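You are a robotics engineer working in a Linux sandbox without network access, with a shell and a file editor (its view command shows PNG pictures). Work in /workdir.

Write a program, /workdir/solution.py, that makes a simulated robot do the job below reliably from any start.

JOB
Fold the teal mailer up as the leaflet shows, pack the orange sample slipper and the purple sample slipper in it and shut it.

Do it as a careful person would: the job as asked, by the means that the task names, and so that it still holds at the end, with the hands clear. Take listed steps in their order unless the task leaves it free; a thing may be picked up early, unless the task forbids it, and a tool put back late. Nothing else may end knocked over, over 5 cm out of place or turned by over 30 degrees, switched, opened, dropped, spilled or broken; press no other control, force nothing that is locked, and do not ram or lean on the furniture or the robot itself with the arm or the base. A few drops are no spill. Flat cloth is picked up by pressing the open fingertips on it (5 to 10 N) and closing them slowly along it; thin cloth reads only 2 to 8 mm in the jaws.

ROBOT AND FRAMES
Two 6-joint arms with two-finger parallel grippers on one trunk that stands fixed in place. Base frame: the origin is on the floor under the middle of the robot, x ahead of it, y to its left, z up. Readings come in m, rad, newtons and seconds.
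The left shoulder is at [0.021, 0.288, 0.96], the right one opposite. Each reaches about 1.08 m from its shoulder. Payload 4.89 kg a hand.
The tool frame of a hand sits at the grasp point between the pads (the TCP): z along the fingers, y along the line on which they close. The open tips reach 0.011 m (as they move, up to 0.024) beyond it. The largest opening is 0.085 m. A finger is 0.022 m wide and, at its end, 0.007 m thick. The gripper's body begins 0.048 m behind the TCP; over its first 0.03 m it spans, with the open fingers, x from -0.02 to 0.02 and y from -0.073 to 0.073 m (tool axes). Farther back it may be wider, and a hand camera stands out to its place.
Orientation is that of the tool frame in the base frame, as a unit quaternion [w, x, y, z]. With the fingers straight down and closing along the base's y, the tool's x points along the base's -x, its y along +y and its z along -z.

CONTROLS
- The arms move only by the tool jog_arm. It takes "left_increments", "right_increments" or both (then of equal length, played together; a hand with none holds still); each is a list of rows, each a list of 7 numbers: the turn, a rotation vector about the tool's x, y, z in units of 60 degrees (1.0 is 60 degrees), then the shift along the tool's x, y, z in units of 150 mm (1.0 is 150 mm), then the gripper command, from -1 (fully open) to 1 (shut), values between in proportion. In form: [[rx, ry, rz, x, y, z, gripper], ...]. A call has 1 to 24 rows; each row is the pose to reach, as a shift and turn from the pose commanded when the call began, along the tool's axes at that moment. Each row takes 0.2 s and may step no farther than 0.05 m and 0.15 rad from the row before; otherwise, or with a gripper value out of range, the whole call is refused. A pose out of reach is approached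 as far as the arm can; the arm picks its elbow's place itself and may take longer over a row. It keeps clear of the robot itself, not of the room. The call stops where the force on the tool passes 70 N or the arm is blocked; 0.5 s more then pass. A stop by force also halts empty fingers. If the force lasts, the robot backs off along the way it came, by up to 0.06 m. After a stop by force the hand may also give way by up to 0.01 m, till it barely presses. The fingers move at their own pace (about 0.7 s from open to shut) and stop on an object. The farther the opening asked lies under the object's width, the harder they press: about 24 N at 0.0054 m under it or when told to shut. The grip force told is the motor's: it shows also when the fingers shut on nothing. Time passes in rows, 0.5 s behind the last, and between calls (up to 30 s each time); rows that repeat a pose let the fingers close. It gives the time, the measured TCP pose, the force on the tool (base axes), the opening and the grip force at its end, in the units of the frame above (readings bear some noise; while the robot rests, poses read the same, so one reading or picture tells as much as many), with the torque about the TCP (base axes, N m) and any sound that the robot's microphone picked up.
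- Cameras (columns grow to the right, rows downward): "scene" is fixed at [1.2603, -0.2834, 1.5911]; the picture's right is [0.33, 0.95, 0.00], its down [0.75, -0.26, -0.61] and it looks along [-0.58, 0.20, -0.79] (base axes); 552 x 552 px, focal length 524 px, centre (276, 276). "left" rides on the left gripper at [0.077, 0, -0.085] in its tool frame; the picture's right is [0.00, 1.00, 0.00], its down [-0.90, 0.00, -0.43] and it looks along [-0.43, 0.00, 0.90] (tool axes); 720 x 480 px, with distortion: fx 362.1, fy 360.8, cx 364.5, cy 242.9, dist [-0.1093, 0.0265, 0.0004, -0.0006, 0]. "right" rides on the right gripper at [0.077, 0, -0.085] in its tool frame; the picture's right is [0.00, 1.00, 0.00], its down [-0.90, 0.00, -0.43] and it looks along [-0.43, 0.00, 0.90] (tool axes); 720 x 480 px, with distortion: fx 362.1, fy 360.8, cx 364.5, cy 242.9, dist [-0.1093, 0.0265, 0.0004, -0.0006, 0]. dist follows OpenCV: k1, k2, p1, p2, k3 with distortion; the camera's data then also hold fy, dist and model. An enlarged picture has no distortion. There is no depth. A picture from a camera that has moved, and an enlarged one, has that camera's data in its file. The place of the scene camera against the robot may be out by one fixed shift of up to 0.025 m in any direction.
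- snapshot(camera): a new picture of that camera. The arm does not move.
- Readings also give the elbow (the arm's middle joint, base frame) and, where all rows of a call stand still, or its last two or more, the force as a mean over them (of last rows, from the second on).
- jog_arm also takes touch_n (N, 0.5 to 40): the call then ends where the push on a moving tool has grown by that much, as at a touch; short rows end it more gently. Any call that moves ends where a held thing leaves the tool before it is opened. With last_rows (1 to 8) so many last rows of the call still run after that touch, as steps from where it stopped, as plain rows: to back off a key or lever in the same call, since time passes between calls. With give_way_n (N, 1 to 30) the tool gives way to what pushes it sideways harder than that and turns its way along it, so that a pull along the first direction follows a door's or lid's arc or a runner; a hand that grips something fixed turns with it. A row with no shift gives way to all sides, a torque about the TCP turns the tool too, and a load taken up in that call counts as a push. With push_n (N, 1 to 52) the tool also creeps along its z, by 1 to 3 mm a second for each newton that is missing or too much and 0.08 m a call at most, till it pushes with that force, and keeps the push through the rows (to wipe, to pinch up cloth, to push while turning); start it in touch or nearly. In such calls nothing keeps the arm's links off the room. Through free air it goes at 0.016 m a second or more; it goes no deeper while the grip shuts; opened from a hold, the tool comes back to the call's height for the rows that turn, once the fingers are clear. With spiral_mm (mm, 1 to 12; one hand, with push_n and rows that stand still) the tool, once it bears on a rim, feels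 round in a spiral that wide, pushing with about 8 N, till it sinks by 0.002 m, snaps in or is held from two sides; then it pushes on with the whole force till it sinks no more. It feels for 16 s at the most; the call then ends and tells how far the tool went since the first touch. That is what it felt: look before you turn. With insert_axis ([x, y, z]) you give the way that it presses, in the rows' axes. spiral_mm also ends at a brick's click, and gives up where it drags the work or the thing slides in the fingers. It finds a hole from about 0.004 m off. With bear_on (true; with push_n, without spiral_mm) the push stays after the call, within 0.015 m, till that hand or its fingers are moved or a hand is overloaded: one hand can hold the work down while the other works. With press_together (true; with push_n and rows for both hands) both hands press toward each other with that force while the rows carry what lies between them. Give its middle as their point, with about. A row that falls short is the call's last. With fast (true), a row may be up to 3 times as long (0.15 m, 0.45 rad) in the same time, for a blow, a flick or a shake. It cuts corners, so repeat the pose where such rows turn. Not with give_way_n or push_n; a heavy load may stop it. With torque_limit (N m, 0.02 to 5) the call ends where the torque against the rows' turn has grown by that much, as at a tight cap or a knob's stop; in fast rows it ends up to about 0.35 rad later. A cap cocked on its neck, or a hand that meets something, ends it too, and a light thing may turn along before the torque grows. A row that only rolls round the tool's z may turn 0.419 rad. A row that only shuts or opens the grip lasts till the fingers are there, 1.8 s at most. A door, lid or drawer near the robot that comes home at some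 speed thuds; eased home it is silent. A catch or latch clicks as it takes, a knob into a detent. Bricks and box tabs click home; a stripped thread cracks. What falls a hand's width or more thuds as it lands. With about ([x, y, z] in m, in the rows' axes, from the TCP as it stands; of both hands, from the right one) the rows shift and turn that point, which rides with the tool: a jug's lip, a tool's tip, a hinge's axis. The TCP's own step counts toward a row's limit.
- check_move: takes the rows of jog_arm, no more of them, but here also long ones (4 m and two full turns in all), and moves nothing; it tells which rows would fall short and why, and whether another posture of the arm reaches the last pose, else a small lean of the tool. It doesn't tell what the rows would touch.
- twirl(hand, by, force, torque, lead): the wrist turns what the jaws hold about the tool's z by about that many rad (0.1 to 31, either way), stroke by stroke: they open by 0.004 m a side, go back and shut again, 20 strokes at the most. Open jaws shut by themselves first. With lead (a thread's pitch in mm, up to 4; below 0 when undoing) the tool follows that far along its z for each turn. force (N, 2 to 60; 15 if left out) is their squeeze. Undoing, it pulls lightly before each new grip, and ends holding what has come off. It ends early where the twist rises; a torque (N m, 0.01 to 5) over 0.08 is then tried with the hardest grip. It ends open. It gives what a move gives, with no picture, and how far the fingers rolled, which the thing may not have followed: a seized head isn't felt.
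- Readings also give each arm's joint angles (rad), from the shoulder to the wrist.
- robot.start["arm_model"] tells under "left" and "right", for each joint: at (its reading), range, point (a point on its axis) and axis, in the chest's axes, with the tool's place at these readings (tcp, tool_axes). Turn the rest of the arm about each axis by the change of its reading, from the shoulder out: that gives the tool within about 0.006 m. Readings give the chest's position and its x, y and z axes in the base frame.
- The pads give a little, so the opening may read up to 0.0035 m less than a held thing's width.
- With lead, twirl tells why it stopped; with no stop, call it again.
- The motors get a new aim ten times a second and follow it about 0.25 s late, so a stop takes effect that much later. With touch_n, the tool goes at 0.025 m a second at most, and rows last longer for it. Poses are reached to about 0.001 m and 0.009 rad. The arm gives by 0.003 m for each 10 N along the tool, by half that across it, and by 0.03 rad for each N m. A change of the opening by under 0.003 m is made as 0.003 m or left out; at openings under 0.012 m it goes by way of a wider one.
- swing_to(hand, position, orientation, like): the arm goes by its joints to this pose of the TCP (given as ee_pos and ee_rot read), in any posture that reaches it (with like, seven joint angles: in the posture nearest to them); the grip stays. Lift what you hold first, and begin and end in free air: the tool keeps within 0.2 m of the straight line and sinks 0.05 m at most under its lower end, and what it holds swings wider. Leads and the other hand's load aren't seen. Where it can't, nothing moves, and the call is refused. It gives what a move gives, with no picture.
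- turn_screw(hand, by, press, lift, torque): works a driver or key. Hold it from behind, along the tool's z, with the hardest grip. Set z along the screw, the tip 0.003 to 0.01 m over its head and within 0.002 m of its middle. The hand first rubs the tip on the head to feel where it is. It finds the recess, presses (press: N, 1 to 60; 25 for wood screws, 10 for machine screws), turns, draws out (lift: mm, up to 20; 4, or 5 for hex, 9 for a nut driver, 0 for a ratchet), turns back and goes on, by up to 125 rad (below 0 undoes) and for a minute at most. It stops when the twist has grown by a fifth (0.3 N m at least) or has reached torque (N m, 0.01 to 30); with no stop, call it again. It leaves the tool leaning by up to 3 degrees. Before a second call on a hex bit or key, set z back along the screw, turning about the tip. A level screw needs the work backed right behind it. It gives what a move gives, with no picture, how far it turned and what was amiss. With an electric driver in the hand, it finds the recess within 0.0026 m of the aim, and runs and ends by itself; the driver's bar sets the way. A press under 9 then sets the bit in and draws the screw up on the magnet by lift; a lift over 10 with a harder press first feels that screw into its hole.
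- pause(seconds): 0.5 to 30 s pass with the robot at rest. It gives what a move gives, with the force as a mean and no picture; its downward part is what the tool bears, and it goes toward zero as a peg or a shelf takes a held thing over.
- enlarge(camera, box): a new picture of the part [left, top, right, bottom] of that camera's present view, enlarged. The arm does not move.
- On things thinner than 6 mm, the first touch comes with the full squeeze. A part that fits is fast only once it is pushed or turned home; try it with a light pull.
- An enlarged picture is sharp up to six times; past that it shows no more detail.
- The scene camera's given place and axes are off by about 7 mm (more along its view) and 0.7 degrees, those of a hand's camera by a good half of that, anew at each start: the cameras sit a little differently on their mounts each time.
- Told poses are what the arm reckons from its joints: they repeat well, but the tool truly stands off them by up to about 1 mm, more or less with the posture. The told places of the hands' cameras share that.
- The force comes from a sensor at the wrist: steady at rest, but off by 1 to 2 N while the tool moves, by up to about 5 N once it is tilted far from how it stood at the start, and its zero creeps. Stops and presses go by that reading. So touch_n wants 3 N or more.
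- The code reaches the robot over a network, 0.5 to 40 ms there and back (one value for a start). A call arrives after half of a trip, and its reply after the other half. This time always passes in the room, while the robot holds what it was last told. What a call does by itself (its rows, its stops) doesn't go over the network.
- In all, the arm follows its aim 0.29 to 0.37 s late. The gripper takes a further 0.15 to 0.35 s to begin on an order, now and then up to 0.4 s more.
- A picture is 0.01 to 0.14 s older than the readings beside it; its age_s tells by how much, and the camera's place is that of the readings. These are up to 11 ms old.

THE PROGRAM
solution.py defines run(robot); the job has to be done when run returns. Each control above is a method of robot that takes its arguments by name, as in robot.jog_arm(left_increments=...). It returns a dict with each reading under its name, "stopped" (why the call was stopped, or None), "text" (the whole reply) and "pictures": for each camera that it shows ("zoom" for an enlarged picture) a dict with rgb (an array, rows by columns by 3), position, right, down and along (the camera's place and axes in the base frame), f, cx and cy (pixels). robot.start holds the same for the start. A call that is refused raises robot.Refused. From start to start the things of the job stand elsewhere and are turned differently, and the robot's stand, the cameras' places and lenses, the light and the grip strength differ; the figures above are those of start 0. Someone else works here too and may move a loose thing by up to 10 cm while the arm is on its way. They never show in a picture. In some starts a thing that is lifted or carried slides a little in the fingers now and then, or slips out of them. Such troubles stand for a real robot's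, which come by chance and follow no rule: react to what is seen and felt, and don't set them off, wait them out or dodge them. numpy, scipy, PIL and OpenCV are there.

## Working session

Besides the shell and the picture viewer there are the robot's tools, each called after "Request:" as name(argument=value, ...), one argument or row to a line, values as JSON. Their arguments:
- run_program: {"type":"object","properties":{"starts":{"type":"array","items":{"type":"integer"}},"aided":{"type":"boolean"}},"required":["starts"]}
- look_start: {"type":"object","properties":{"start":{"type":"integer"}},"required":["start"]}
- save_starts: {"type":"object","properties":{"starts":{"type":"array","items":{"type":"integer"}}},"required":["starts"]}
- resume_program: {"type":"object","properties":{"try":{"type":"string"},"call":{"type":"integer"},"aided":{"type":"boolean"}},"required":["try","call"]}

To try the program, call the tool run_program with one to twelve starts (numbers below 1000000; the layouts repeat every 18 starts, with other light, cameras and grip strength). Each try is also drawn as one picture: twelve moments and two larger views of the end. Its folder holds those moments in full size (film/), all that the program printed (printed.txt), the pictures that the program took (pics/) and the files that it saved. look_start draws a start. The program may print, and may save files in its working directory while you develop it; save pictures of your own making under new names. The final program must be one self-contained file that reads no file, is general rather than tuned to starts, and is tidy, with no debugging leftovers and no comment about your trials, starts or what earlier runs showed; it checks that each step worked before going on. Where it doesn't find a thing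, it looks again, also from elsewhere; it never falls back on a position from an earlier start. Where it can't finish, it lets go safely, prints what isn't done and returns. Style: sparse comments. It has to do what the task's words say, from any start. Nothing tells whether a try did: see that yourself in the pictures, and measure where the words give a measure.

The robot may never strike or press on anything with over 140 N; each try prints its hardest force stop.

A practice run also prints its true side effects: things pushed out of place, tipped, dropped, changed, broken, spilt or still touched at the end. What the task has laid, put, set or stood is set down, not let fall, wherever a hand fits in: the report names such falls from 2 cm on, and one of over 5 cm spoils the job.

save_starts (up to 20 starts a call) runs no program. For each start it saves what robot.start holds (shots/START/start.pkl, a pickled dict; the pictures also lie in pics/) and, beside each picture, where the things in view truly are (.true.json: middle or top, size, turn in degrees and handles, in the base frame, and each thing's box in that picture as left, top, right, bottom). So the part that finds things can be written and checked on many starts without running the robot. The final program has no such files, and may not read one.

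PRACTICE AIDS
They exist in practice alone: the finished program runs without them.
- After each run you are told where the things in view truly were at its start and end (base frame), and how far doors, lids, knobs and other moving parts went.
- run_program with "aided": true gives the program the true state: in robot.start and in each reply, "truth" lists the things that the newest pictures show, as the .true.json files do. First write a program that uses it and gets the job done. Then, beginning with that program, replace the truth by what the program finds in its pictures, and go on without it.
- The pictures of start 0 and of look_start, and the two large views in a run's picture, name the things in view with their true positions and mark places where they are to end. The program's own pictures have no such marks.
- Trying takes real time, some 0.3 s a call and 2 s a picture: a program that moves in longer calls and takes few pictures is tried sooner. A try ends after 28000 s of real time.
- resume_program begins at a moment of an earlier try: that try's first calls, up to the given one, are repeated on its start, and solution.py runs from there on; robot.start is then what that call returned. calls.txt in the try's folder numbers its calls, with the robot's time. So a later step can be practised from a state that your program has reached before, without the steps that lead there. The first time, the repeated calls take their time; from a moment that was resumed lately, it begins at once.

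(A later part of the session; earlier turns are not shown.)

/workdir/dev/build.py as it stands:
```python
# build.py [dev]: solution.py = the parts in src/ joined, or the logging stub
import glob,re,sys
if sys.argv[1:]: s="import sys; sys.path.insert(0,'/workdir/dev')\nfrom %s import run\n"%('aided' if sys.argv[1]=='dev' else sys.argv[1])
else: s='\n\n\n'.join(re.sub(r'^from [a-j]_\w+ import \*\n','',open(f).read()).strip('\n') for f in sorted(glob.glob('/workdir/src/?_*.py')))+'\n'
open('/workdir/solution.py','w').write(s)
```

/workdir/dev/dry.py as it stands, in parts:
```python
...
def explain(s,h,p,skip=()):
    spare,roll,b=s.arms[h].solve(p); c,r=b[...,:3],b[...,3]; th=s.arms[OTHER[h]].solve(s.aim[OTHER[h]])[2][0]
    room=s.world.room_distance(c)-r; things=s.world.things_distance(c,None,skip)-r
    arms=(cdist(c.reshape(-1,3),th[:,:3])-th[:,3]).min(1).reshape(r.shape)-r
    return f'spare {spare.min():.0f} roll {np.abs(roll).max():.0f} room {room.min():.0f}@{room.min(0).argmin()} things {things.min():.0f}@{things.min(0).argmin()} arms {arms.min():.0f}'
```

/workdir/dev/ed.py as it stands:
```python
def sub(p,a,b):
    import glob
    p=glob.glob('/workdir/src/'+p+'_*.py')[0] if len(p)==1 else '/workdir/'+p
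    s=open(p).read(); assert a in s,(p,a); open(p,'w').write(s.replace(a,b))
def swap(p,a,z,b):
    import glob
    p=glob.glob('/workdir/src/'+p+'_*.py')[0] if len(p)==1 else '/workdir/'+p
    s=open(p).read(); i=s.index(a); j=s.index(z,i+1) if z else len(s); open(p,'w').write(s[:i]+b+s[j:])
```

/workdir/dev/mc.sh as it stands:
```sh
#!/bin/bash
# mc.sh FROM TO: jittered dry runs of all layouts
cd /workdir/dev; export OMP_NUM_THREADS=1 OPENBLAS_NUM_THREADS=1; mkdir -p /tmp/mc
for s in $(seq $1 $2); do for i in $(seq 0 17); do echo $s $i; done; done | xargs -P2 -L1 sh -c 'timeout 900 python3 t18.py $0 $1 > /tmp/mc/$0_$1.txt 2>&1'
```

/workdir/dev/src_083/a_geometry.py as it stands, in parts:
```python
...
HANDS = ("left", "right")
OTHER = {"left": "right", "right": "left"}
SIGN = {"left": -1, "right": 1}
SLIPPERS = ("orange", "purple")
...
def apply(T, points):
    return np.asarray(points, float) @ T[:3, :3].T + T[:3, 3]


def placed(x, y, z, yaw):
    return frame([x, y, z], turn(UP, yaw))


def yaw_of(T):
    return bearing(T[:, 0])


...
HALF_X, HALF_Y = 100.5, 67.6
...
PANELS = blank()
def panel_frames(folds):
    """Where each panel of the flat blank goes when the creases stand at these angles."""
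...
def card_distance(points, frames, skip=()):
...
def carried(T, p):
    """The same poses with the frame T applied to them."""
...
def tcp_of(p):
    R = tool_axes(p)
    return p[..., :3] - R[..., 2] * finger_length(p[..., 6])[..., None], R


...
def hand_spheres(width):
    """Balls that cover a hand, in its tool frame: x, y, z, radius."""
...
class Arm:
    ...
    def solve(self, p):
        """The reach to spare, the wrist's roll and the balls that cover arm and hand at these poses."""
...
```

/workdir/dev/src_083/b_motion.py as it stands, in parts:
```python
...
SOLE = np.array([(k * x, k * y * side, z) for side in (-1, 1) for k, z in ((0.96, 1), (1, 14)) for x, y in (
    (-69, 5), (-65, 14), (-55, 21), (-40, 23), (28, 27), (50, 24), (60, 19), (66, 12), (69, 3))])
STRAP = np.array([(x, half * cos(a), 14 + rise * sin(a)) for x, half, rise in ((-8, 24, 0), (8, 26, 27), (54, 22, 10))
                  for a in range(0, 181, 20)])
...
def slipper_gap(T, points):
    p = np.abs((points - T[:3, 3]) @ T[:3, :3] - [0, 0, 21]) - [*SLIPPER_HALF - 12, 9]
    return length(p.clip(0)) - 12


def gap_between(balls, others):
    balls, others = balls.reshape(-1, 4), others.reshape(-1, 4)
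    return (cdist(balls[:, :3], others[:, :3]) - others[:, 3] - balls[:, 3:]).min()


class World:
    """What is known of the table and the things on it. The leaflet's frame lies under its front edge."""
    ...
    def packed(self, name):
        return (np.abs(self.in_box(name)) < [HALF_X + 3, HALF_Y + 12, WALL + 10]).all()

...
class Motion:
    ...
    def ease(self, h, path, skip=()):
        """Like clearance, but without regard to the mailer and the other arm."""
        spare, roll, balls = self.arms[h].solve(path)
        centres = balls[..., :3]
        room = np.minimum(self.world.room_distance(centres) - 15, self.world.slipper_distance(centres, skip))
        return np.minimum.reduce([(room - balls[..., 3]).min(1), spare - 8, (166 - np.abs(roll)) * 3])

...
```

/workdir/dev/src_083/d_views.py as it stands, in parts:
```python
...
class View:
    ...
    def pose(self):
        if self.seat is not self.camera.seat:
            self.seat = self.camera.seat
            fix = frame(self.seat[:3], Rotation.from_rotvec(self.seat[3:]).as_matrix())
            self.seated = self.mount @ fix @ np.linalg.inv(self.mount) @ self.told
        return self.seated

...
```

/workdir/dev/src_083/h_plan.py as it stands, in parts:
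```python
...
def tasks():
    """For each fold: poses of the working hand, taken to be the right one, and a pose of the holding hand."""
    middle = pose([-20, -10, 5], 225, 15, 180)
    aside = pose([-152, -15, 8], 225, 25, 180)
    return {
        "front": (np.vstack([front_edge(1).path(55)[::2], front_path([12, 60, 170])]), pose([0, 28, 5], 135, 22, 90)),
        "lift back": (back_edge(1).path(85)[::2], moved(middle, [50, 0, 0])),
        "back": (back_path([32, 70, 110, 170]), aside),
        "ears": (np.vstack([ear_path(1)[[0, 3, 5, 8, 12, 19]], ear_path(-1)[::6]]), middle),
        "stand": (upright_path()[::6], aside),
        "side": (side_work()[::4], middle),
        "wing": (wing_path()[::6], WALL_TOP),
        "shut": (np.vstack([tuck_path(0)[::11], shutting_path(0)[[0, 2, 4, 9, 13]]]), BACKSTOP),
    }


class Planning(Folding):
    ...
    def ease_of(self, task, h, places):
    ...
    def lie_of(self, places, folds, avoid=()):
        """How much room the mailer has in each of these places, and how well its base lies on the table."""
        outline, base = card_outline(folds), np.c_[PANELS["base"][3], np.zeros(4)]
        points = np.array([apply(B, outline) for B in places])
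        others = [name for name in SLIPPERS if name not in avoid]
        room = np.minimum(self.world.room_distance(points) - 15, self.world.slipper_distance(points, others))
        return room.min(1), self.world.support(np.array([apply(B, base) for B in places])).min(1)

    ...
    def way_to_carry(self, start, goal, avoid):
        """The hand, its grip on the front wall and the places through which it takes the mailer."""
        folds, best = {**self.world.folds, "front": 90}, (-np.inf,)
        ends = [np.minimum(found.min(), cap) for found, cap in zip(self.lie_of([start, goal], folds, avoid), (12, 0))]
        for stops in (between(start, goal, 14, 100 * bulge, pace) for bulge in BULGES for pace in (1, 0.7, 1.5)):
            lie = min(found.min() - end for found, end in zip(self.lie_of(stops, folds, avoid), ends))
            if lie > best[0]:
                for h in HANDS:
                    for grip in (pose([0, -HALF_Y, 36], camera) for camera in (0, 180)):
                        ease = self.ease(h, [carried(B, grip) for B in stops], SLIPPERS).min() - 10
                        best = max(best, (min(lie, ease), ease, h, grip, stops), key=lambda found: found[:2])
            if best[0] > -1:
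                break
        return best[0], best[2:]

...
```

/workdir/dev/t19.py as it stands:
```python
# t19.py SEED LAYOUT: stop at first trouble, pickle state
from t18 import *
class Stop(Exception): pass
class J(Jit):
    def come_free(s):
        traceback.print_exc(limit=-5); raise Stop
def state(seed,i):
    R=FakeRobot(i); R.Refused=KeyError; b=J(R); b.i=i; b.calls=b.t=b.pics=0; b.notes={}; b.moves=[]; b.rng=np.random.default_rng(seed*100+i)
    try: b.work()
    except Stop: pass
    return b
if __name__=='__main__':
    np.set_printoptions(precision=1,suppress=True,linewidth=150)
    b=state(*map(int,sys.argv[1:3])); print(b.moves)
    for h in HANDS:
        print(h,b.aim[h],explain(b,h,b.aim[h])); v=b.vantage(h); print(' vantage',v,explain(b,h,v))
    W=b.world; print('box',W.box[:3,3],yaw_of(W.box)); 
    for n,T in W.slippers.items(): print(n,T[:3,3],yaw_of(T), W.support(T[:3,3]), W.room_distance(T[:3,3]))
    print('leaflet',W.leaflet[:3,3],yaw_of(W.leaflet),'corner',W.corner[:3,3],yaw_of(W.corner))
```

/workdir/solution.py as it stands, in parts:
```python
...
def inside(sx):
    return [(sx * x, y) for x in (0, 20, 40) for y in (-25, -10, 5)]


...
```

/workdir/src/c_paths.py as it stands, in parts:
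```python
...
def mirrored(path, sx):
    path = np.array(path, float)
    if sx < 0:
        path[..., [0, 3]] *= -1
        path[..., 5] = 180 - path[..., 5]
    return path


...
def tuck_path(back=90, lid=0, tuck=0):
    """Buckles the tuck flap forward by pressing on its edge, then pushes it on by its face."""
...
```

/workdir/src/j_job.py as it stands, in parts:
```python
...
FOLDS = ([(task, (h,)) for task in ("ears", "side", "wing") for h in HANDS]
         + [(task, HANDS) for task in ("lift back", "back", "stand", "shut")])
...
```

```bash
cd /workdir/dev; cat > t28.py <<'EOF'
from t19 import *
np.set_printoptions(precision=1,suppress=True,linewidth=150)
b=state(*map(int,sys.argv[1:3])); W=b.world; B=W.box; print('box',B[:3,3],yaw_of(B),'place',b.place[:3,3],yaw_of(b.place))
for P in (B,b.place):
  for h in HANDS:
    print(h,b.ease_of('shut',h,[P]))
    bs=[]
    for hand,path in zip((h,OTHER[h]),b.TASKS['shut']):
        p=np.atleast_2d(carried(P,mirrored(path,SIGN[h]))); print('  ',hand,b.ease(hand,p,SLIPPERS),explain(b,hand,p)); bs.append(b.arms[hand].solve(p)[2])
    print('   gap',gap_between(*bs))
print([(t,hs,[round(b.ease_of(t,h,[b.place])[0]) for h in hs]) for t,hs in FOLDS])
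EOF
(python3 t28.py 11 1 > /tmp/a.txt 2>/dev/null & python3 t28.py 12 1 > /tmp/b.txt 2>/dev/null; wait); cat /tmp/a.txt /tmp/b.txt; cat dry2.py
```

```text
folding the tuck flap: the right hand has no room at its goal
box [ 470.4 -213.8  739.5] -66.74807684621489 place [ 472.6 -217.   739.5] -100.0
left [-48.]
   left [-22.2  17.1   7.8  -2.1 -13.9 -28.7   6.2] spare 57 roll 74 room -14@64 things 7@20 arms 49
   right [66.8] spare 206 roll 108 room 82@63 things -2@10 arms 377
   gap -42.9976431498654
right [-22.2]
   right [-22.2  66.8  66.8  66.8  38.6  -0.2  66.8] spare 8 roll 110 room -7@6 things 7@10 arms 360
   left [66.8] spare 173 roll 43 room 82@63 things -2@26 arms 277
   gap -12.218479230203101
left [-88.4]
   left [-88.4  25.4  28.4  27.7  17.8  -0.5  16.7] spare -80 roll 52 room 14@64 things 0@39 arms 83
   right [66.8] spare 273 roll 92 room 82@63 things -8@3 arms 375
   gap 3.0339913196055335
right [7.2]
   right [66.8 66.8 66.8 66.8 66.8 51.8 66.8] spare 60 roll 68 room 82@63 things 8@4 arms 362
   left [16.3] spare 24 roll 75 room 58@57 things -5@21 arms 250
   gap 12.201566119149575
[('ears', ('left',), [31]), ('ears', ('right',), [-16]), ('side', ('left',), [63]), ('side', ('right',), [65]), ('wing', ('left',), [57]), ('wing', ('right',), [50]), ('lift back', ('left', 'right'), [-16, 3]), ('back', ('left', 'right'), [-73, -11]), ('stand', ('left', 'right'), [-4, 19]), ('shut', ('left', 'right'), [-88, 7])]
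folding the tuck flap: the right hand has no room at its goal
box [ 629.4 -344.   739.5] -54.03309187256728 place [ 490.7 -338.4  739.5] -80.0
left [-92.8]
   left [-92.8 -54.1 -71.1 -67.5 -60.7 -53.3 -42.5] spare -85 roll 84 room -43@56 things 7@26 arms -41
   right [66.8] spare 79 roll 123 room 82@63 things -3@10 arms 375
   gap -85.06786113644576
right [-45.3]
   right [-40.8  66.8  66.8  66.8  66.8  66.8  66.8] spare 56 roll 144 room -26@32 things 3@54 arms 377
   left [-37.2] spare 23 roll 24 room -22@57 things -3@26 arms 275
   gap -40.296737226051526
left [-108.8]
   left [-108.8   -0.5  -27.3  -40.4  -48.4  -53.2   -7.2] spare -101 roll 65 room -38@64 things 8@4 arms -37
   right [66.8] spare 224 roll 110 room 82@63 things -40@62 arms 376
   gap -50.91991805954345
right [-23.8]
   right [ 61.9  66.8  66.8  62.3  18.8 -23.8  66.8] spare -16 roll 116 room 77@5 things -28@58 arms 329
   left [7.7] spare 16 roll 50 room 66@57 things -36@33 arms 233
   gap -15.02212142916082
[('ears', ('left',), [-11]), ('ears', ('right',), [34]), ('side', ('left',), [27]), ('side', ('right',), [34]), ('wing', ('left',), [26]), ('wing', ('right',), [9]), ('lift back', ('left', 'right'), [8, -35]), ('back', ('left', 'right'), [-95, -8]), ('stand', ('left', 'right'), [-38, 64]), ('shut', ('left', 'right'), [-109, -24])]
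# kinematic dry run of the whole job: dry2.py [layouts]
from dry import *
from j_job import *
import time,traceback
CORN=pickle.load(open('/workdir/dev/corners.pkl','rb'))
class Dry(Job):
    def who(s): return '<'.join([f.function for f in inspect.stack(0)[2:12] if f.function not in ('play','go','shift','nudge','<lambda>','step','work','<module>','withdraw_both','look','route')][:2])
    def play(s,paths,step=40,degrees=7.5,rest=0,loose=False,**o):
        rows=s.rows(paths,step,degrees); s.calls+=-(-len(next(iter(rows.values())))//24); s.t+=0.2*(len(next(iter(rows.values())))+rest)+0.5
        for h,r in rows.items():
            spare,roll,b=s.arms[h].solve(r); c,rad=b[...,:3],b[...,3]
            m={'spare':spare.min()-5,'roll':173-np.abs(roll).max(),'room':(s.world.room_distance(c)-rad).min()-12,'arms':gap_between(b,s.arms[OTHER[h]].solve(s.aim[OTHER[h]])[2])-4}
            w=s.who()
            if 'slipper' not in w and 'reach' not in w and 'shove' not in w: m['slipper']=(s.world.slipper_distance(c)-rad).min()+3
            for k,v in m.items():
                if v<0: s.notes[f'{w} {h[0]} {k}']=min(round(v),s.notes.get(f'{w} {h[0]} {k}',0))
            s.aim[h]=r[-1]
    def measured(s,h): return s.aim[h].copy() if hasattr(s,'aim') else super().measured(h)
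    def width(s,h): return {0:3,32:35,37:42}.get(s.aim[h][6],s.aim[h][6]) if hasattr(s,'aim') else 85
    def press(s,h,p,force): s.travel(h,moved(p,UP*8)); s.go(h,p)
    def bite(s,h,touch,normal,force): s.travel(h,moved(touch,normal*7+UP*9)); s.go(h,touch); s.f=force+1; s.n=normal@s.world.box[:3,:3]; return None
    def felt(s,h,zero): return s.n*s.f*1.2+UP*s.f*0.6 if zero is None else UP*30
    def best_hold(s,*a):
        p,r=super().best_hold(*a)
        if r<3: s.notes['HOLD '+s.who()]=round(r)
        return p,r
    def view(s,*a): s.pics+=1
    def masked(s,v): return []
    def look(s,*a): s.withdraw_both(); s.views()
    def find_slipper(s,name,v): return s.world.slippers[name]
    def roll_side(s,h): super().roll_side(h); s.clicks=2
    def confirm(s,*a): pass
    def holding(s,h): return True
    def come_free(s): traceback.print_exc(limit=-4); raise SystemError
    def survey(s,l):
        T=truths(s.i); W=s.world; W.box=true_box(T); W.leaflet=true_leaflet(T['mailer leaflet']); W.corner=CORN[s.i].copy(); W.corner[2,3]=739.5
        W.slippers={c:true_slipper(T[c+' sample slipper']) for c in SLIPPERS}; s.B0=W.box
        s.W=W.corner; W.corner=None; s.play,p=(lambda P,**k:s.aim.update({h:P[h][-1] for h in P})),s.play; s.overview(*l); W.corner=s.W; del s.play; s.round_trip()
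    def carry(s,h,grip,stops): s.moves.append(f'C{h[0]}>{stops[-1][0,3]:.0f},{stops[-1][1,3]:.0f},{yaw_of(stops[-1]):.0f}'); super().carry(h,grip,stops)
    def move_slipper(s,name,h,grip,goal,legs):
        s.moves.append(f'{name[0]}{h[0]}({grip[0]:.0f},{length(grip[3:5]):.0f})>{goal[0,3]:.0f},{goal[1,3]:.0f}^{legs[0][5,2]-s.world.table-grip[2]:.0f}'); super().move_slipper(name,h,grip,goal,legs)
if __name__=='__main__':
  for i in [int(a) for a in sys.argv[1:]] or range(18):
    R=FakeRobot(i); R.Refused=KeyError; b=Dry(R); b.i=i; b.calls=b.t=b.pics=0; b.notes={}; b.moves=[]; t=time.time()
    try: print(*b.work()[:1],end="")
    except SystemError: pass
    except Trouble: traceback.print_exc(limit=-4)
    f=lambda B: f'({B[0,3]:.0f},{B[1,3]:.0f},{yaw_of(B):.0f})'
    print(i,f(b.B0),*[f(getattr(b,k)) for k in ('first_place',) if hasattr(b,k)],*b.moves,f'calls {b.calls} pics {b.pics} t {b.t:.0f} cpu {time.time()-t:.0f}',b.notes,flush=True)
```

```bash
cd /workdir/dev; export OMP_NUM_THREADS=1 OPENBLAS_NUM_THREADS=1; for s in 1 2 3 4 5 6 13 14 15 16 17 18 19 20; do echo $s 1; done | xargs -P2 -L1 sh -c 'python3 t18.py $0 $1 2>&1 | tail -1 | cut -c1-260'; grep -h "^LOOK" ../runs/083_start199/log.txt | cut -c1-32 | tr '\n' ' '; cat /tmp/mc/11_*.txt | grep -o "^ok 11 [0-9]*\|C[lr]>[-0-9,]*" | tr '\n' ' '
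```

```text
FAIL 2 1 ['folding the tuck flap'] or(31,8)>680,73^20 Cr>483,-227,-100 Cr>483,-227,-70 or(31,9)>660,-181^20 or(31,26)>516,-235^20 pr(31,8)>452,-232^20 Cr>630,-398,-60 TROUBLE Cr>630,-398,-60 TROUBLE Cr>630,-398,-60 TROUBLE Cr>630,-398,-60 TROUBLE Cr>630,-398,-
FAIL 3 1 ['folding the tuck flap'] or(31,13)>687,55^20 Cr>472,-224,-100 Cr>472,-224,-70 ol(31,13)>613,-88^20 or(31,17)>499,-200^20 pr(31,8)>440,-219^20 Cr>568,-372,-70 TROUBLE Cr>568,-372,-70 TROUBLE Cr>568,-372,-70 TROUBLE Cr>568,-372,-70 TROUBLE Cr>549,-389,
ok 1 1  or(31,9)>687,58^20 [purple[-38.  54.]] Cr>463,-208,-110 Cr>500,-174,-100 ol(31,22)>537,-198^85 pr(31,8)>481,-162^20 cpu 107 {'travel<travel l spare': -11, 'fold_tuck<fold l spare': -11, 'shut_lid<fold l spare': -8}
ok 5 1  or(31,8)>680,83^20 Cr>473,-202,-110 Cr>490,-220,-90 or(31,8)>689,-194^20 or(31,22)>521,-236^20 pr(31,8)>460,-207^20 cpu 44 
ok 4 1  or(31,9)>694,70^20 [purple[-63.  -1.]] Cr>472,-198,-110 Cr>490,-180,-100 ol(31,22)>517,-197^85 pr(31,8)>460,-157^20 cpu 94 
FAIL 13 1 ['folding the tuck flap'] or(31,9)>686,65^20 [purple[ 3. 70.]] Cr>475,-217,-110 Cr>492,-235,-90 or(31,9)>692,-211^42 or(31,22)>527,-252^20 pr(31,8)>464,-223^20 Cr>569,-435,-60 TROUBLE Cr>569,-435,-60 TROUBLE Cr>515,-449,-70 TROUBLE Cr>569,-435,-60 TR
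ok 6 1  or(31,13)>702,59^20 [orange[-49. -79.]] ol(31,13)>702,59^20 Cr>479,-207,-110 Cr>497,-190,-100 ol(31,26)>529,-209^85 pr(31,8)>470,-175^20 cpu 91 
FAIL 15 1 ['folding the tuck flap'] or(31,8)>670,60^20 [orange[-13. -74.]] Cr>466,-222,-100 Cr>466,-222,-70 or(31,17)>638,-173^20 or(31,22)>498,-230^20 pr(31,8)>433,-220^20 Cr>528,-437,-70 TROUBLE Cr>528,-437,-70 TROUBLE Cr>528,-437,-70 TROUBLE Cr>528,-437,-70
ok 14 1  or(31,8)>690,76^20 Cr>480,-207,-110 Cr>497,-225,-90 ol(31,22)>535,-239^85 pr(31,8)>472,-211^20 cpu 115 
ok 17 1  or(31,8)>681,85^20 [box[-22. -29.]] Cr>479,-203,-110 Cr>497,-186,-100 or(31,17)>735,-278^42 or(31,22)>532,-207^20 pr(31,8)>475,-168^20 cpu 58 {'travel<travel l spare': 0}
ok 16 1  or(31,8)>701,79^20 Cr>482,-203,-110 Cr>501,-186,-100 or(31,26)>529,-202^85 pr(31,8)>474,-161^20 cpu 102 {'fold_tuck<fold l spare': -1, 'travel<travel l spare': -2, 'shut_lid<fold l spare': -2}
ok 19 1  or(31,8)>690,70^20 [purple[-69. -15.]] Cr>482,-214,-110 Cr>499,-232,-90 ol(-42,0)>740,-208^20 or(31,17)>526,-216^20 pr(31,8)>464,-222^20 cpu 38 
ok 18 1  or(31,13)>697,56^20 [box[-68.  54.]] Cr>472,-208,-110 Cr>509,-174,-100 or(31,26)>539,-195^85 pr(31,8)>482,-160^20 cpu 110 {'travel<travel l spare': -2, 'travel<travel l room': -7, 'fold_tuck<fold l room': 0}
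ok 20 1  or(31,9)>688,67^20 [purple[-54. -20.]] Cr>470,-204,-110 Cr>505,-168,-100 ol(31,22)>531,-187^85 pr(31,8)>478,-150^20 cpu 93 
LOOK2 (663,-501,740.1,-53) err [ LOOK4 (663,-501,740.1,-53) err [ LOOK6 (545,-377,740.1,-53) err [ LOOK8 (522,-354,740.1,-53) err [ LOOK10 (523,-353,740.1,-53) err  LOOK11 (482,-207,740.1,-110) err LOOK13 (482,-207,740.1,-111) err LOOK15 (481,-206,740.1,-110) err LOOK16 (499,-225,740.1,-90) err  LOOK18 (498,-225,740.1,-90) err  LOOK20 (498,-225,740.1,-90) err  LOOK22 (498,-225,740.1,-90) err  LOOK24 (498,-225,740.1,-90) err  LOOK26 (497,-224,740.1,-90) err  LOOK28 (497,-224,740.1,-90) err  LOOK30 (497,-224,740.1,-90) err  LOOK33 (497,-225,740.1,-90) err  LOOK35 (497,-225,740.1,-90) err  LOOK38 (497,-225,740.1,-90) err  LOOK40 (499,-228,740.1,-92) err  LOOK42 (499,-227,740.1,-92) err  LOOK44 (494,-226,740.1,-91) err  ok 11 0 Cr>467,-89,-100 Cr>473,-217,-100 Cr>473,-217,-70 Cr>552,-381,-70 Cr>552,-381,-70 Cr>552,-381,-70 Cr>552,-381,-70 Cr>552,-381,-70 ok 11 10 Cl>518,14,-90 ok 11 11 Cr>489,-48,-100 ok 11 12 Cl>495,18,-90 ok 11 13 Cr>477,14,-90 ok 11 14 Cl>446,89,-90 ok 11 15 Cl>450,83,-80 ok 11 16 Cr>460,-50,-90 ok 11 17 Cr>507,8,-90 ok 11 2 Cl>497,29,-90 ok 11 3 Cr>459,-4,-90 ok 11 4 Cl>515,6,-90 ok 11 5 Cl>504,21,-90 ok 11 6 Cr>523,18,-90 ok 11 7 Cr>504,-72,-100 ok 11 8 Cr>498,-62,-90 ok 11 9 Cl>481,55,-90 
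```

Request:
look_start(
  start=199,
)

```text
t: 0.0
left_ee_pos: [0.5605, -0.0049, 0.9943]
left_ee_rot: [0.001, 0.0, 1.0, 0.0]
left_ft_force: [0.0, 0.0, 0.0]
left_torque: [0.0, 0.0, 0.0]
left_width: 0.0851
left_grasp_force: 0.1
left_joint angles: [0.499, 0.405, 0.0, 1.463, 1.869, 1.571, 0.499]
left_elbow: [0.2039, 0.334, 1.3509]
right_ee_pos: [0.4736, -0.5597, 1.0401]
right_ee_rot: [0.0, -0.002, 1.0, -0.001]
right_ft_force: [0.0, 0.0, 0.0]
right_torque: [0.0, 0.0, 0.0]
right_width: 0.0851
right_grasp_force: 0.1
right_joint angles: [-0.639, -0.154, 0.0, 1.976, 1.824, 1.571, -0.641]
right_elbow: [0.012, -0.376, 1.38]
chest position: [-0.0001, -0.0001, 0.9602]
chest axes: [[1.0, 0.0003, 0.0], [-0.0003, 1.0, 0.0], [0.0, 0.0, 1.0]]
pictures: runs/085_start199/pics/000_scene.png, runs/085_start199/pics/000_right.png, runs/085_start199/pics/000_left.png
```

View /workdir/runs/085_start199/pics/000_scene.png

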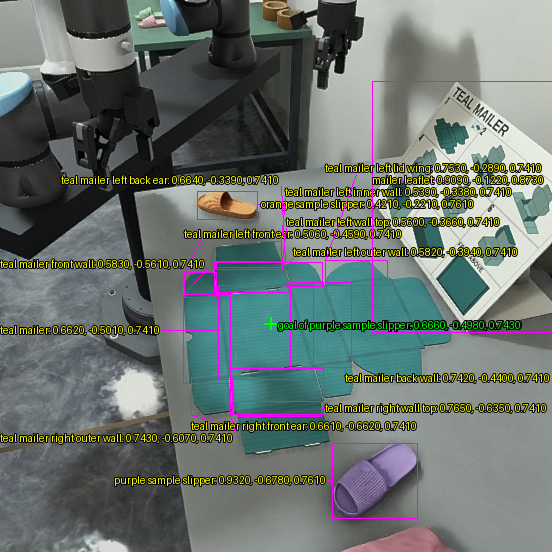

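```bash
cd /workdir/dev; cat > a.py <<'EOF'
from ed import *
sub('h','tuck_path(0)','tuck_path()')
EOF
python3 a.py; cat > t29.py <<'EOF'
from dry2 import *
np.set_printoptions(precision=1,suppress=True,linewidth=150)
W=World(); W.folds.update({n:90 for n in PANELS},lid=-3,tuck=0)
T=placed(-12,-29,3,0)
from scipy.spatial import ConvexHull
H=[ConvexHull(apply(T,S)).equations for S in (SOLE,STRAP)]
for z in (36,42,46):
  for w,dy in ((45,0),(45,-12),(30,-5),(30,0),(24,0),(12,0),(3,0)):
    p=pose([0,-HALF_Y+dy,z],0,width=w); tcp,R=tcp_of(p); b=hand_spheres(w); c=tcp+b[:,:3]@R.T
    print(z,w,dy,'model',round((slipper_gap(T,c)-b[:,3]).min(),1),'hull',round(min(((c@E[:,:3].T+E[:,3]).max(1)-b[:,3]).min() for E in H),1),'card',[round((card_distance(c,panel_frames({**W.folds,**f}),('front',))-b[:,3]).min(),1) for f in ({},{'lid':14,'tuck':58},{'lid':53,'tuck':45})])
EOF
python3 t29.py; grep -h "carry" ../runs/083_start199/log.txt | sed -e 's/ \+/ /g' | cut -c1-170
```

```text
36 45 0 model -9.3 hull -2.3 card [np.float64(32.7), np.float64(4.8), np.float64(-22.9)]
36 45 -12 model -4.4 hull 3.8 card [np.float64(32.7), np.float64(16.8), np.float64(-21.2)]
36 30 -5 model -4.0 hull 4.0 card [np.float64(32.7), np.float64(9.7), np.float64(-20.4)]
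36 30 0 model -7.6 hull 1.3 card [np.float64(32.7), np.float64(4.7), np.float64(-21.1)]
36 24 0 model -5.6 hull 2.9 card [np.float64(32.7), np.float64(4.7), np.float64(-20.7)]
36 12 0 model -0.6 hull 7.3 card [np.float64(32.7), np.float64(4.7), np.float64(-20.4)]
36 3 0 model 3.6 hull 11.1 card [np.float64(32.7), np.float64(4.7), np.float64(-20.5)]
42 45 0 model -3.3 hull 1.5 card [np.float64(38.7), np.float64(4.8), np.float64(-16.9)]
42 45 -12 model -0.1 hull 7.6 card [np.float64(38.7), np.float64(16.8), np.float64(-15.3)]
42 30 -5 model 0.2 hull 7.8 card [np.float64(38.7), np.float64(10.0), np.float64(-14.5)]
42 30 0 model -2.3 hull 5.1 card [np.float64(38.7), np.float64(5.0), np.float64(-15.2)]
42 24 0 model -1.0 hull 6.7 card [np.float64(38.7), np.float64(5.0), np.float64(-14.8)]
42 12 0 model 2.9 hull 10.1 card [np.float64(38.7), np.float64(5.1), np.float64(-14.4)]
42 3 0 model 6.4 hull 13.8 card [np.float64(38.7), np.float64(5.1), np.float64(-14.6)]
46 45 0 model 0.7 hull 3.9 card [np.float64(42.7), np.float64(5.3), np.float64(-13.0)]
46 45 -12 model 3.2 hull 10.1 card [np.float64(42.7), np.float64(17.2), np.float64(-11.3)]
46 30 -5 model 3.5 hull 10.4 card [np.float64(42.7), np.float64(10.5), np.float64(-10.5)]
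46 30 0 model 1.4 hull 7.6 card [np.float64(42.7), np.float64(5.6), np.float64(-11.2)]
46 24 0 model 2.5 hull 9.3 card [np.float64(42.7), np.float64(5.7), np.float64(-10.8)]
46 12 0 model 5.8 hull 12.8 card [np.float64(42.7), np.float64(5.8), np.float64(-10.5)]
46 3 0 model 8.9 hull 15.7 card [np.float64(42.7), np.float64(5.7), np.float64(-10.6)]
#118 carry<take_to R[ -1. -67.8 36.1] f[-0.4 -0.1 -0.2] w3 F=90 lfe=-42 rfe=-42 
#119 carry<take_to R[-190. -8.2 36.1] f[-0.3 -0.5 -0.4] w3 F=90 lfe=-42 rfe=-42 | BOX [-137.1 34.6 1.9] -50.3 tilt 0 
#120 carry<take_to R[-200.1 18.3 36. ] f[-0.2 -0.5 -0.5] w3 F=90 lfe=-42 rfe=-42 | BOX [-142.5 53.8 1.9] -57.3 tilt 0 
#121 carry<take_to R[ -0.2 -68.9 36.6] f[ 0.2 -0.2 -0.5] w40 F=90 lfe=-42 rfe=-42 | BOX [ 1.1 -1.4 1.9] -0.0 tilt 0 
#122 carry<take_to R[ -0.4 -68.5 86.6] f[ 0.3 -0.5 -0.9] w40 F=90 lfe=-42 rfe=-42 | BOX [ 1.1 -1.4 1.9] -0.0 tilt 0 
#180 carry<take_to R[ -0.4 -68.6 36.3] f[-0.3 -0.6 -1. ] w3 F=90 B=90 lfe=-42 lbe=-36 rfe=-42 | BOX [ 1.7 -1.6 1.9] -0.8 tilt 0 
#181 carry<take_to R[ 34.7 -41.2 36. ] f[-0.5 -0.3 -1.1] w3 F=90 B=88 lfe=-42 lbe=-36 rfe=-42 | BOX [13. 22.8 1.9] 20.2 tilt 0 
#182 carry<take_to R[ -0.8 -68.4 36.7] f[-0.2 -0.4 -0.7] w40 F=90 B=88 lfe=-42 lbe=-36 rfe=-42 | BOX [ 1.2 -0.7 0.9] 0.0 tilt 0 
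#183 carry<take_to R[ -0.8 -68.7 86. ] f[-0. -0.6 -1.3] w40 F=90 B=88 lfe=-42 lbe=-36 rfe=-42 | BOX [ 1.2 -0.7 0.9] 0.0 tilt 0 
```

```bash
cd /workdir/dev; cat > a.py <<'EOF'
from ed import *
sub('h','others = [name for name in SLIPPERS if name not in avoid]','others = [name for name in self.world.slippers if name not in avoid or self.world.packed(name)]')
sub('h','''        ends = [np.minimum(found.min(), cap)''','''        height = 44 if any(map(self.world.packed, self.world.slippers)) else 36
        ends = [np.minimum(found.min(), cap)''')
sub('h','pose([0, -HALF_Y, 36], camera)','pose([0, -HALF_Y, height], camera)')
EOF
python3 a.py; cd ..; rm -f /tmp/mc/*; timeout 570 bash dev/mc.sh 11 13; cat /tmp/mc/* | cut -c1-4 | sort | uniq -c; grep -h "{" /tmp/mc/* | sed 's/ or(.*cpu/ /; s/ ol(.*cpu/ /' | cut -c1-200
```

```text
     45 ok 1
ok 11 4  Cl>515,6,-90  7 {'carry<carry l slipper': -1}
```

```bash
cd /workdir; pkill -f t18.py; python3 dev/build.py; awk 'length>120' solution.py; python3 -c "import solution"; cp solution.py dev/solution_086.py; cp -r src dev/src_086
wc -l solution.py
```

```text
2189 solution.py
```

Request:
run_program(
  starts=[200,201,202,203,204,205,206,207,208,209,210,211],
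)

```text
start 200: the program ran to its end; ended at 772 s after 442 calls; force stops 0; side effects: none; picture: runs/086_start200/film.png
truly, at the start (base frame, m): teal mailer middle [0.733, 0.081, 0.741], turned 28.0 degrees; orange sample slipper middle [0.35, 0.03, 0.761], turned 21.0 degrees; teal mailer inside top [0.731, 0.084, 0.743], turned 28.0 degrees; purple sample slipper middle [1.052, 0.111, 0.761], turned 29.0 degrees; mailer leaflet middle [0.745, 0.487, 0.873], turned -5.0 degrees; teal mailer left front ear middle [0.667, -0.067, 0.741], turned to -0.0 degrees (shut 90.0, open 0.0); teal mailer right lid wing middle [0.74, 0.311, 0.741], turned to 0.0 degrees (shut 90.0, open 0.0); teal mailer tuck flap middle [0.595, 0.339, 0.741], turned to -0.0 degrees (shut 90.0, open 0.0); teal mailer front wall middle [0.78, -0.007, 0.741], turned to 0.0 degrees (shut 90.0, open 0.0); teal mailer lid middle [0.64, 0.256, 0.741], turned to -0.0 degrees (shut 90.0, open 0.0); teal mailer left inner wall middle [0.553, -0.016, 0.741], turned to 0.0 degrees (shut 90.0, open 0.0); teal mailer left wall top middle [0.584, 0.001, 0.741], turned to 0.0 degrees (shut 90.0, open 0.0); teal mailer left outer wall middle [0.615, 0.018, 0.741], turned to 0.0 degrees (shut 90.0, open 0.0); teal mailer right back ear middle [0.8, 0.228, 0.741], turned to 0.0 degrees (shut 90.0, open 0.0); teal mailer back wall middle [0.686, 0.169, 0.741], turned to -0.0 degrees (shut 90.0, open 0.0); teal mailer left lid wing middle [0.539, 0.204, 0.741], turned to 0.0 degrees (shut 90.0, open 0.0)
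truly, at the end (base frame, m): teal mailer middle [0.487, 0.007, 0.741], turned -90.0 degrees; teal mailer left wall top middle [0.486, 0.104, 0.806], turned to 91.8 degrees (shut 90.0, open 0.0); teal mailer right wall top middle [0.487, -0.091, 0.806], turned to 91.2 degrees (shut 90.0, open 0.0); teal mailer left lid wing middle [0.486, 0.096, 0.78], turned to 89.7 degrees (shut 90.0, open 0.0); teal mailer right lid wing middle [0.487, -0.083, 0.78], turned to 90.1 degrees (shut 90.0, open 0.0); teal mailer left outer wall middle [0.486, 0.108, 0.774], turned to 89.6 degrees (shut 90.0, open 0.0); teal mailer right outer wall middle [0.487, -0.094, 0.774], turned to 89.6 degrees (shut 90.0, open 0.0); teal mailer left inner wall middle [0.486, 0.101, 0.774], turned to 87.5 degrees (shut 90.0, open 0.0); teal mailer right inner wall middle [0.487, -0.087, 0.774], turned to 88.2 degrees (shut 90.0, open 0.0); teal mailer lid middle [0.487, 0.007, 0.804], turned to 91.0 degrees (shut 90.0, open 0.0); teal mailer front wall middle [0.419, 0.006, 0.774], turned to 89.3 degrees (shut 90.0, open 0.0); teal mailer tuck flap middle [0.422, 0.006, 0.773], turned to 88.6 degrees (shut 90.0, open 0.0); teal mailer back wall middle [0.554, 0.007, 0.774], turned to 91.0 degrees (shut 90.0, open 0.0)
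truly, parts that move: teal mailer left front ear turns from 90 (shut) to 0 (open) degrees: -0 at the start, -78.9 to 170.8 on the way, 89.6 at the end; teal mailer right lid wing turns from 90 (shut) to 0 (open) degrees: 0 at the start, 0 to 171.4 on the way, 90.1 at the end; teal mailer tuck flap turns from 90 (shut) to 0 (open) degrees: -0 at the start, -0 to 113.5 on the way, 88.6 at the end; teal mailer front wall turns from 90 (shut) to 0 (open) degrees: 0 at the start, 0 to 162.1 on the way, 89.3 at the end; teal mailer lid turns from 90 (shut) to 0 (open) degrees: -0 at the start, -10.6 to 91.1 on the way, 91 at the end; teal mailer left inner wall turns from 90 (shut) to 0 (open) degrees: 0 at the start, 0 to 109 on the way, 87.5 at the end; teal mailer left wall top turns from 90 (shut) to 0 (open) degrees: 0 at the start, 0 to 99.3 on the way, 91.8 at the end; teal mailer left outer wall turns from 90 (shut) to 0 (open) degrees: 0 at the start, -0.1 to 90.4 on the way, 89.6 at the end
The mailer is folded, packed and shut.

start 201: the program ran to its end; ended at 808 s after 473 calls; force stops 0; side effects: none; picture: runs/086_start201/film.png
truly, at the start (base frame, m): teal mailer middle [0.785, 0.005, 0.741], turned 67.0 degrees; orange sample slipper middle [0.351, -0.039, 0.761], turned -25.0 degrees; teal mailer inside top [0.782, 0.006, 0.743], turned 67.0 degrees; purple sample slipper middle [1.021, 0.041, 0.761], turned -147.0 degrees; mailer leaflet middle [0.714, 0.454, 0.873], turned 2.0 degrees; teal mailer left inner wall middle [0.707, -0.184, 0.741], turned to -0.0 degrees (shut 90.0, open 0.0); teal mailer right lid wing middle [0.644, 0.187, 0.741], turned to 0.0 degrees (shut 90.0, open 0.0); teal mailer left back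 ear middle [0.645, -0.075, 0.741], turned to 0.0 degrees (shut 90.0, open 0.0); teal mailer left wall top middle [0.72, -0.152, 0.741], turned to -0.0 degrees (shut 90.0, open 0.0); teal mailer left outer wall middle [0.734, -0.119, 0.741], turned to -0.0 degrees (shut 90.0, open 0.0); teal mailer left lid wing middle [0.557, -0.024, 0.741], turned to 0.0 degrees (shut 90.0, open 0.0); teal mailer right back ear middle [0.743, 0.161, 0.741], turned to 0.0 degrees (shut 90.0, open 0.0); teal mailer tuck flap middle [0.514, 0.117, 0.741], turned to -0.0 degrees (shut 90.0, open 0.0); teal mailer lid middle [0.602, 0.081, 0.741], turned to 0.0 degrees (shut 90.0, open 0.0); teal mailer left front ear middle [0.827, -0.151, 0.741], turned to -0.0 degrees (shut 90.0, open 0.0); teal mailer back wall middle [0.693, 0.043, 0.741], turned to -0.0 degrees (shut 90.0, open 0.0)
truly, at the end (base frame, m): teal mailer middle [0.498, -0.029, 0.741], turned -97.0 degrees; teal mailer right wall top middle [0.486, -0.126, 0.806], turned to 92.0 degrees (shut 90.0, open 0.0); teal mailer left wall top middle [0.511, 0.068, 0.806], turned to 91.4 degrees (shut 90.0, open 0.0); teal mailer right lid wing middle [0.487, -0.118, 0.78], turned to 90.3 degrees (shut 90.0, open 0.0); teal mailer left lid wing middle [0.509, 0.059, 0.78], turned to 90.9 degrees (shut 90.0, open 0.0); teal mailer right outer wall middle [0.485, -0.129, 0.774], turned to 89.6 degrees (shut 90.0, open 0.0); teal mailer left outer wall middle [0.511, 0.071, 0.774], turned to 89.6 degrees (shut 90.0, open 0.0); teal mailer right inner wall middle [0.486, -0.122, 0.774], turned to 87.3 degrees (shut 90.0, open 0.0); teal mailer lid middle [0.499, -0.029, 0.804], turned to 91.1 degrees (shut 90.0, open 0.0);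 teal mailer left inner wall middle [0.51, 0.064, 0.774], turned to 88.0 degrees (shut 90.0, open 0.0); teal mailer right back ear middle [0.522, -0.131, 0.772], turned to 89.6 degrees (shut 90.0, open 0.0); teal mailer front wall middle [0.431, -0.02, 0.774], turned to 89.3 degrees (shut 90.0, open 0.0); teal mailer tuck flap middle [0.434, -0.021, 0.773], turned to 88.6 degrees (shut 90.0, open 0.0); teal mailer back wall middle [0.565, -0.038, 0.774], turned to 91.0 degrees (shut 90.0, open 0.0)
truly, parts that move: teal mailer left inner wall turns from 90 (shut) to 0 (open) degrees: -0 at the start, -0 to 110.4 on the way, 88 at the end; teal mailer right lid wing turns from 90 (shut) to 0 (open) degrees: 0 at the start, 0 to 171.9 on the way, 90.3 at the end; teal mailer left back ear turns from 90 (shut) to 0 (open) degrees: 0 at the start, -66.2 to 165.4 on the way, 89.6 at the end; teal mailer left wall top turns from 90 (shut) to 0 (open) degrees: -0 at the start, -0 to 99.5 on the way, 91.4 at the end; teal mailer left outer wall turns from 90 (shut) to 0 (open) degrees: -0 at the start, -0.1 to 90.4 on the way, 89.6 at the end; teal mailer left lid wing turns from 90 (shut) to 0 (open) degrees: 0 at the start, 0 to 172 on the way, 90.9 at the end; teal mailer right back ear turns from 90 (shut) to 0 (open) degrees: 0 at the start, -66.2 to 165.4 on the way, 89.6 at the end; teal mailer tuck flap turns from 90 (shut) to 0 (open) degrees: -0 at the start, -0 to 115.3 on the way, 88.6 at the end
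The mailer is folded, packed and shut.

start 202: the program ran to its end; ended at 762 s after 445 calls; force stops 0; side effects: none; picture: runs/086_start202/film.png
truly, at the start (base frame, m): teal mailer middle [0.698, 0.018, 0.741], turned -5.0 degrees; orange sample slipper middle [0.366, -0.021, 0.761], turned -50.0 degrees; teal mailer inside top [0.698, 0.022, 0.743], turned -5.0 degrees; purple sample slipper middle [0.955, 0.184, 0.761], turned -9.0 degrees; teal mailer left lid wing middle [0.6, 0.226, 0.741], turned to 0.0 degrees (shut 90.0, open 0.0); mailer leaflet middle [0.656, 0.509, 0.873], turned 12.0 degrees; teal mailer tuck flap middle [0.721, 0.31, 0.741], turned to -0.0 degrees (shut 90.0, open 0.0); teal mailer front wall middle [0.69, -0.082, 0.741], turned to 0.0 degrees (shut 90.0, open 0.0); teal mailer left back ear middle [0.578, 0.126, 0.741], turned to 0.0 degrees (shut 90.0, open 0.0); teal mailer lid middle [0.713, 0.215, 0.741], turned to -0.0 degrees (shut 90.0, open 0.0); teal mailer left front ear middle [0.562, -0.071, 0.741], turned to -0.0 degrees (shut 90.0, open 0.0); teal mailer right front ear middle [0.817, -0.091, 0.741], turned to -0.0 degrees (shut 90.0, open 0.0); teal mailer back wall middle [0.706, 0.117, 0.741], turned to -0.0 degrees (shut 90.0, open 0.0); teal mailer left wall top middle [0.529, 0.031, 0.741], turned to 0.0 degrees (shut 90.0, open 0.0); teal mailer left inner wall middle [0.494, 0.034, 0.741], turned to 0.0 degrees (shut 90.0, open 0.0); teal mailer left outer wall middle [0.565, 0.028, 0.741], turned to 0.0 degrees (shut 90.0, open 0.0)
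truly, at the end (base frame, m): teal mailer middle [0.481, 0.003, 0.741], turned -90.0 degrees; teal mailer left wall top middle [0.48, 0.1, 0.807], turned to 90.0 degrees (shut 90.0, open 0.0); teal mailer right wall top middle [0.481, -0.095, 0.806], turned to 91.5 degrees (shut 90.0, open 0.0); teal mailer left lid wing middle [0.48, 0.092, 0.78], turned to 91.0 degrees (shut 90.0, open 0.0); teal mailer right lid wing middle [0.481, -0.087, 0.78], turned to 90.5 degrees (shut 90.0, open 0.0); teal mailer left outer wall middle [0.48, 0.104, 0.774], turned to 89.6 degrees (shut 90.0, open 0.0); teal mailer right outer wall middle [0.481, -0.098, 0.774], turned to 89.6 degrees (shut 90.0, open 0.0); teal mailer left inner wall middle [0.48, 0.097, 0.774], turned to 89.4 degrees (shut 90.0, open 0.0); teal mailer right inner wall middle [0.481, -0.091, 0.774], turned to 87.9 degrees (shut 90.0, open 0.0); teal mailer lid middle [0.481, 0.003, 0.804], turned to 91.0 degrees (shut 90.0, open 0.0); teal mailer right back ear middle [0.518, -0.095, 0.772], turned to 89.6 degrees (shut 90.0, open 0.0); teal mailer front wall middle [0.413, 0.002, 0.774], turned to 89.3 degrees (shut 90.0, open 0.0); teal mailer tuck flap middle [0.416, 0.002, 0.773], turned to 88.6 degrees (shut 90.0, open 0.0); teal mailer back wall middle [0.547, 0.003, 0.774], turned to 91.0 degrees (shut 90.0, open 0.0)
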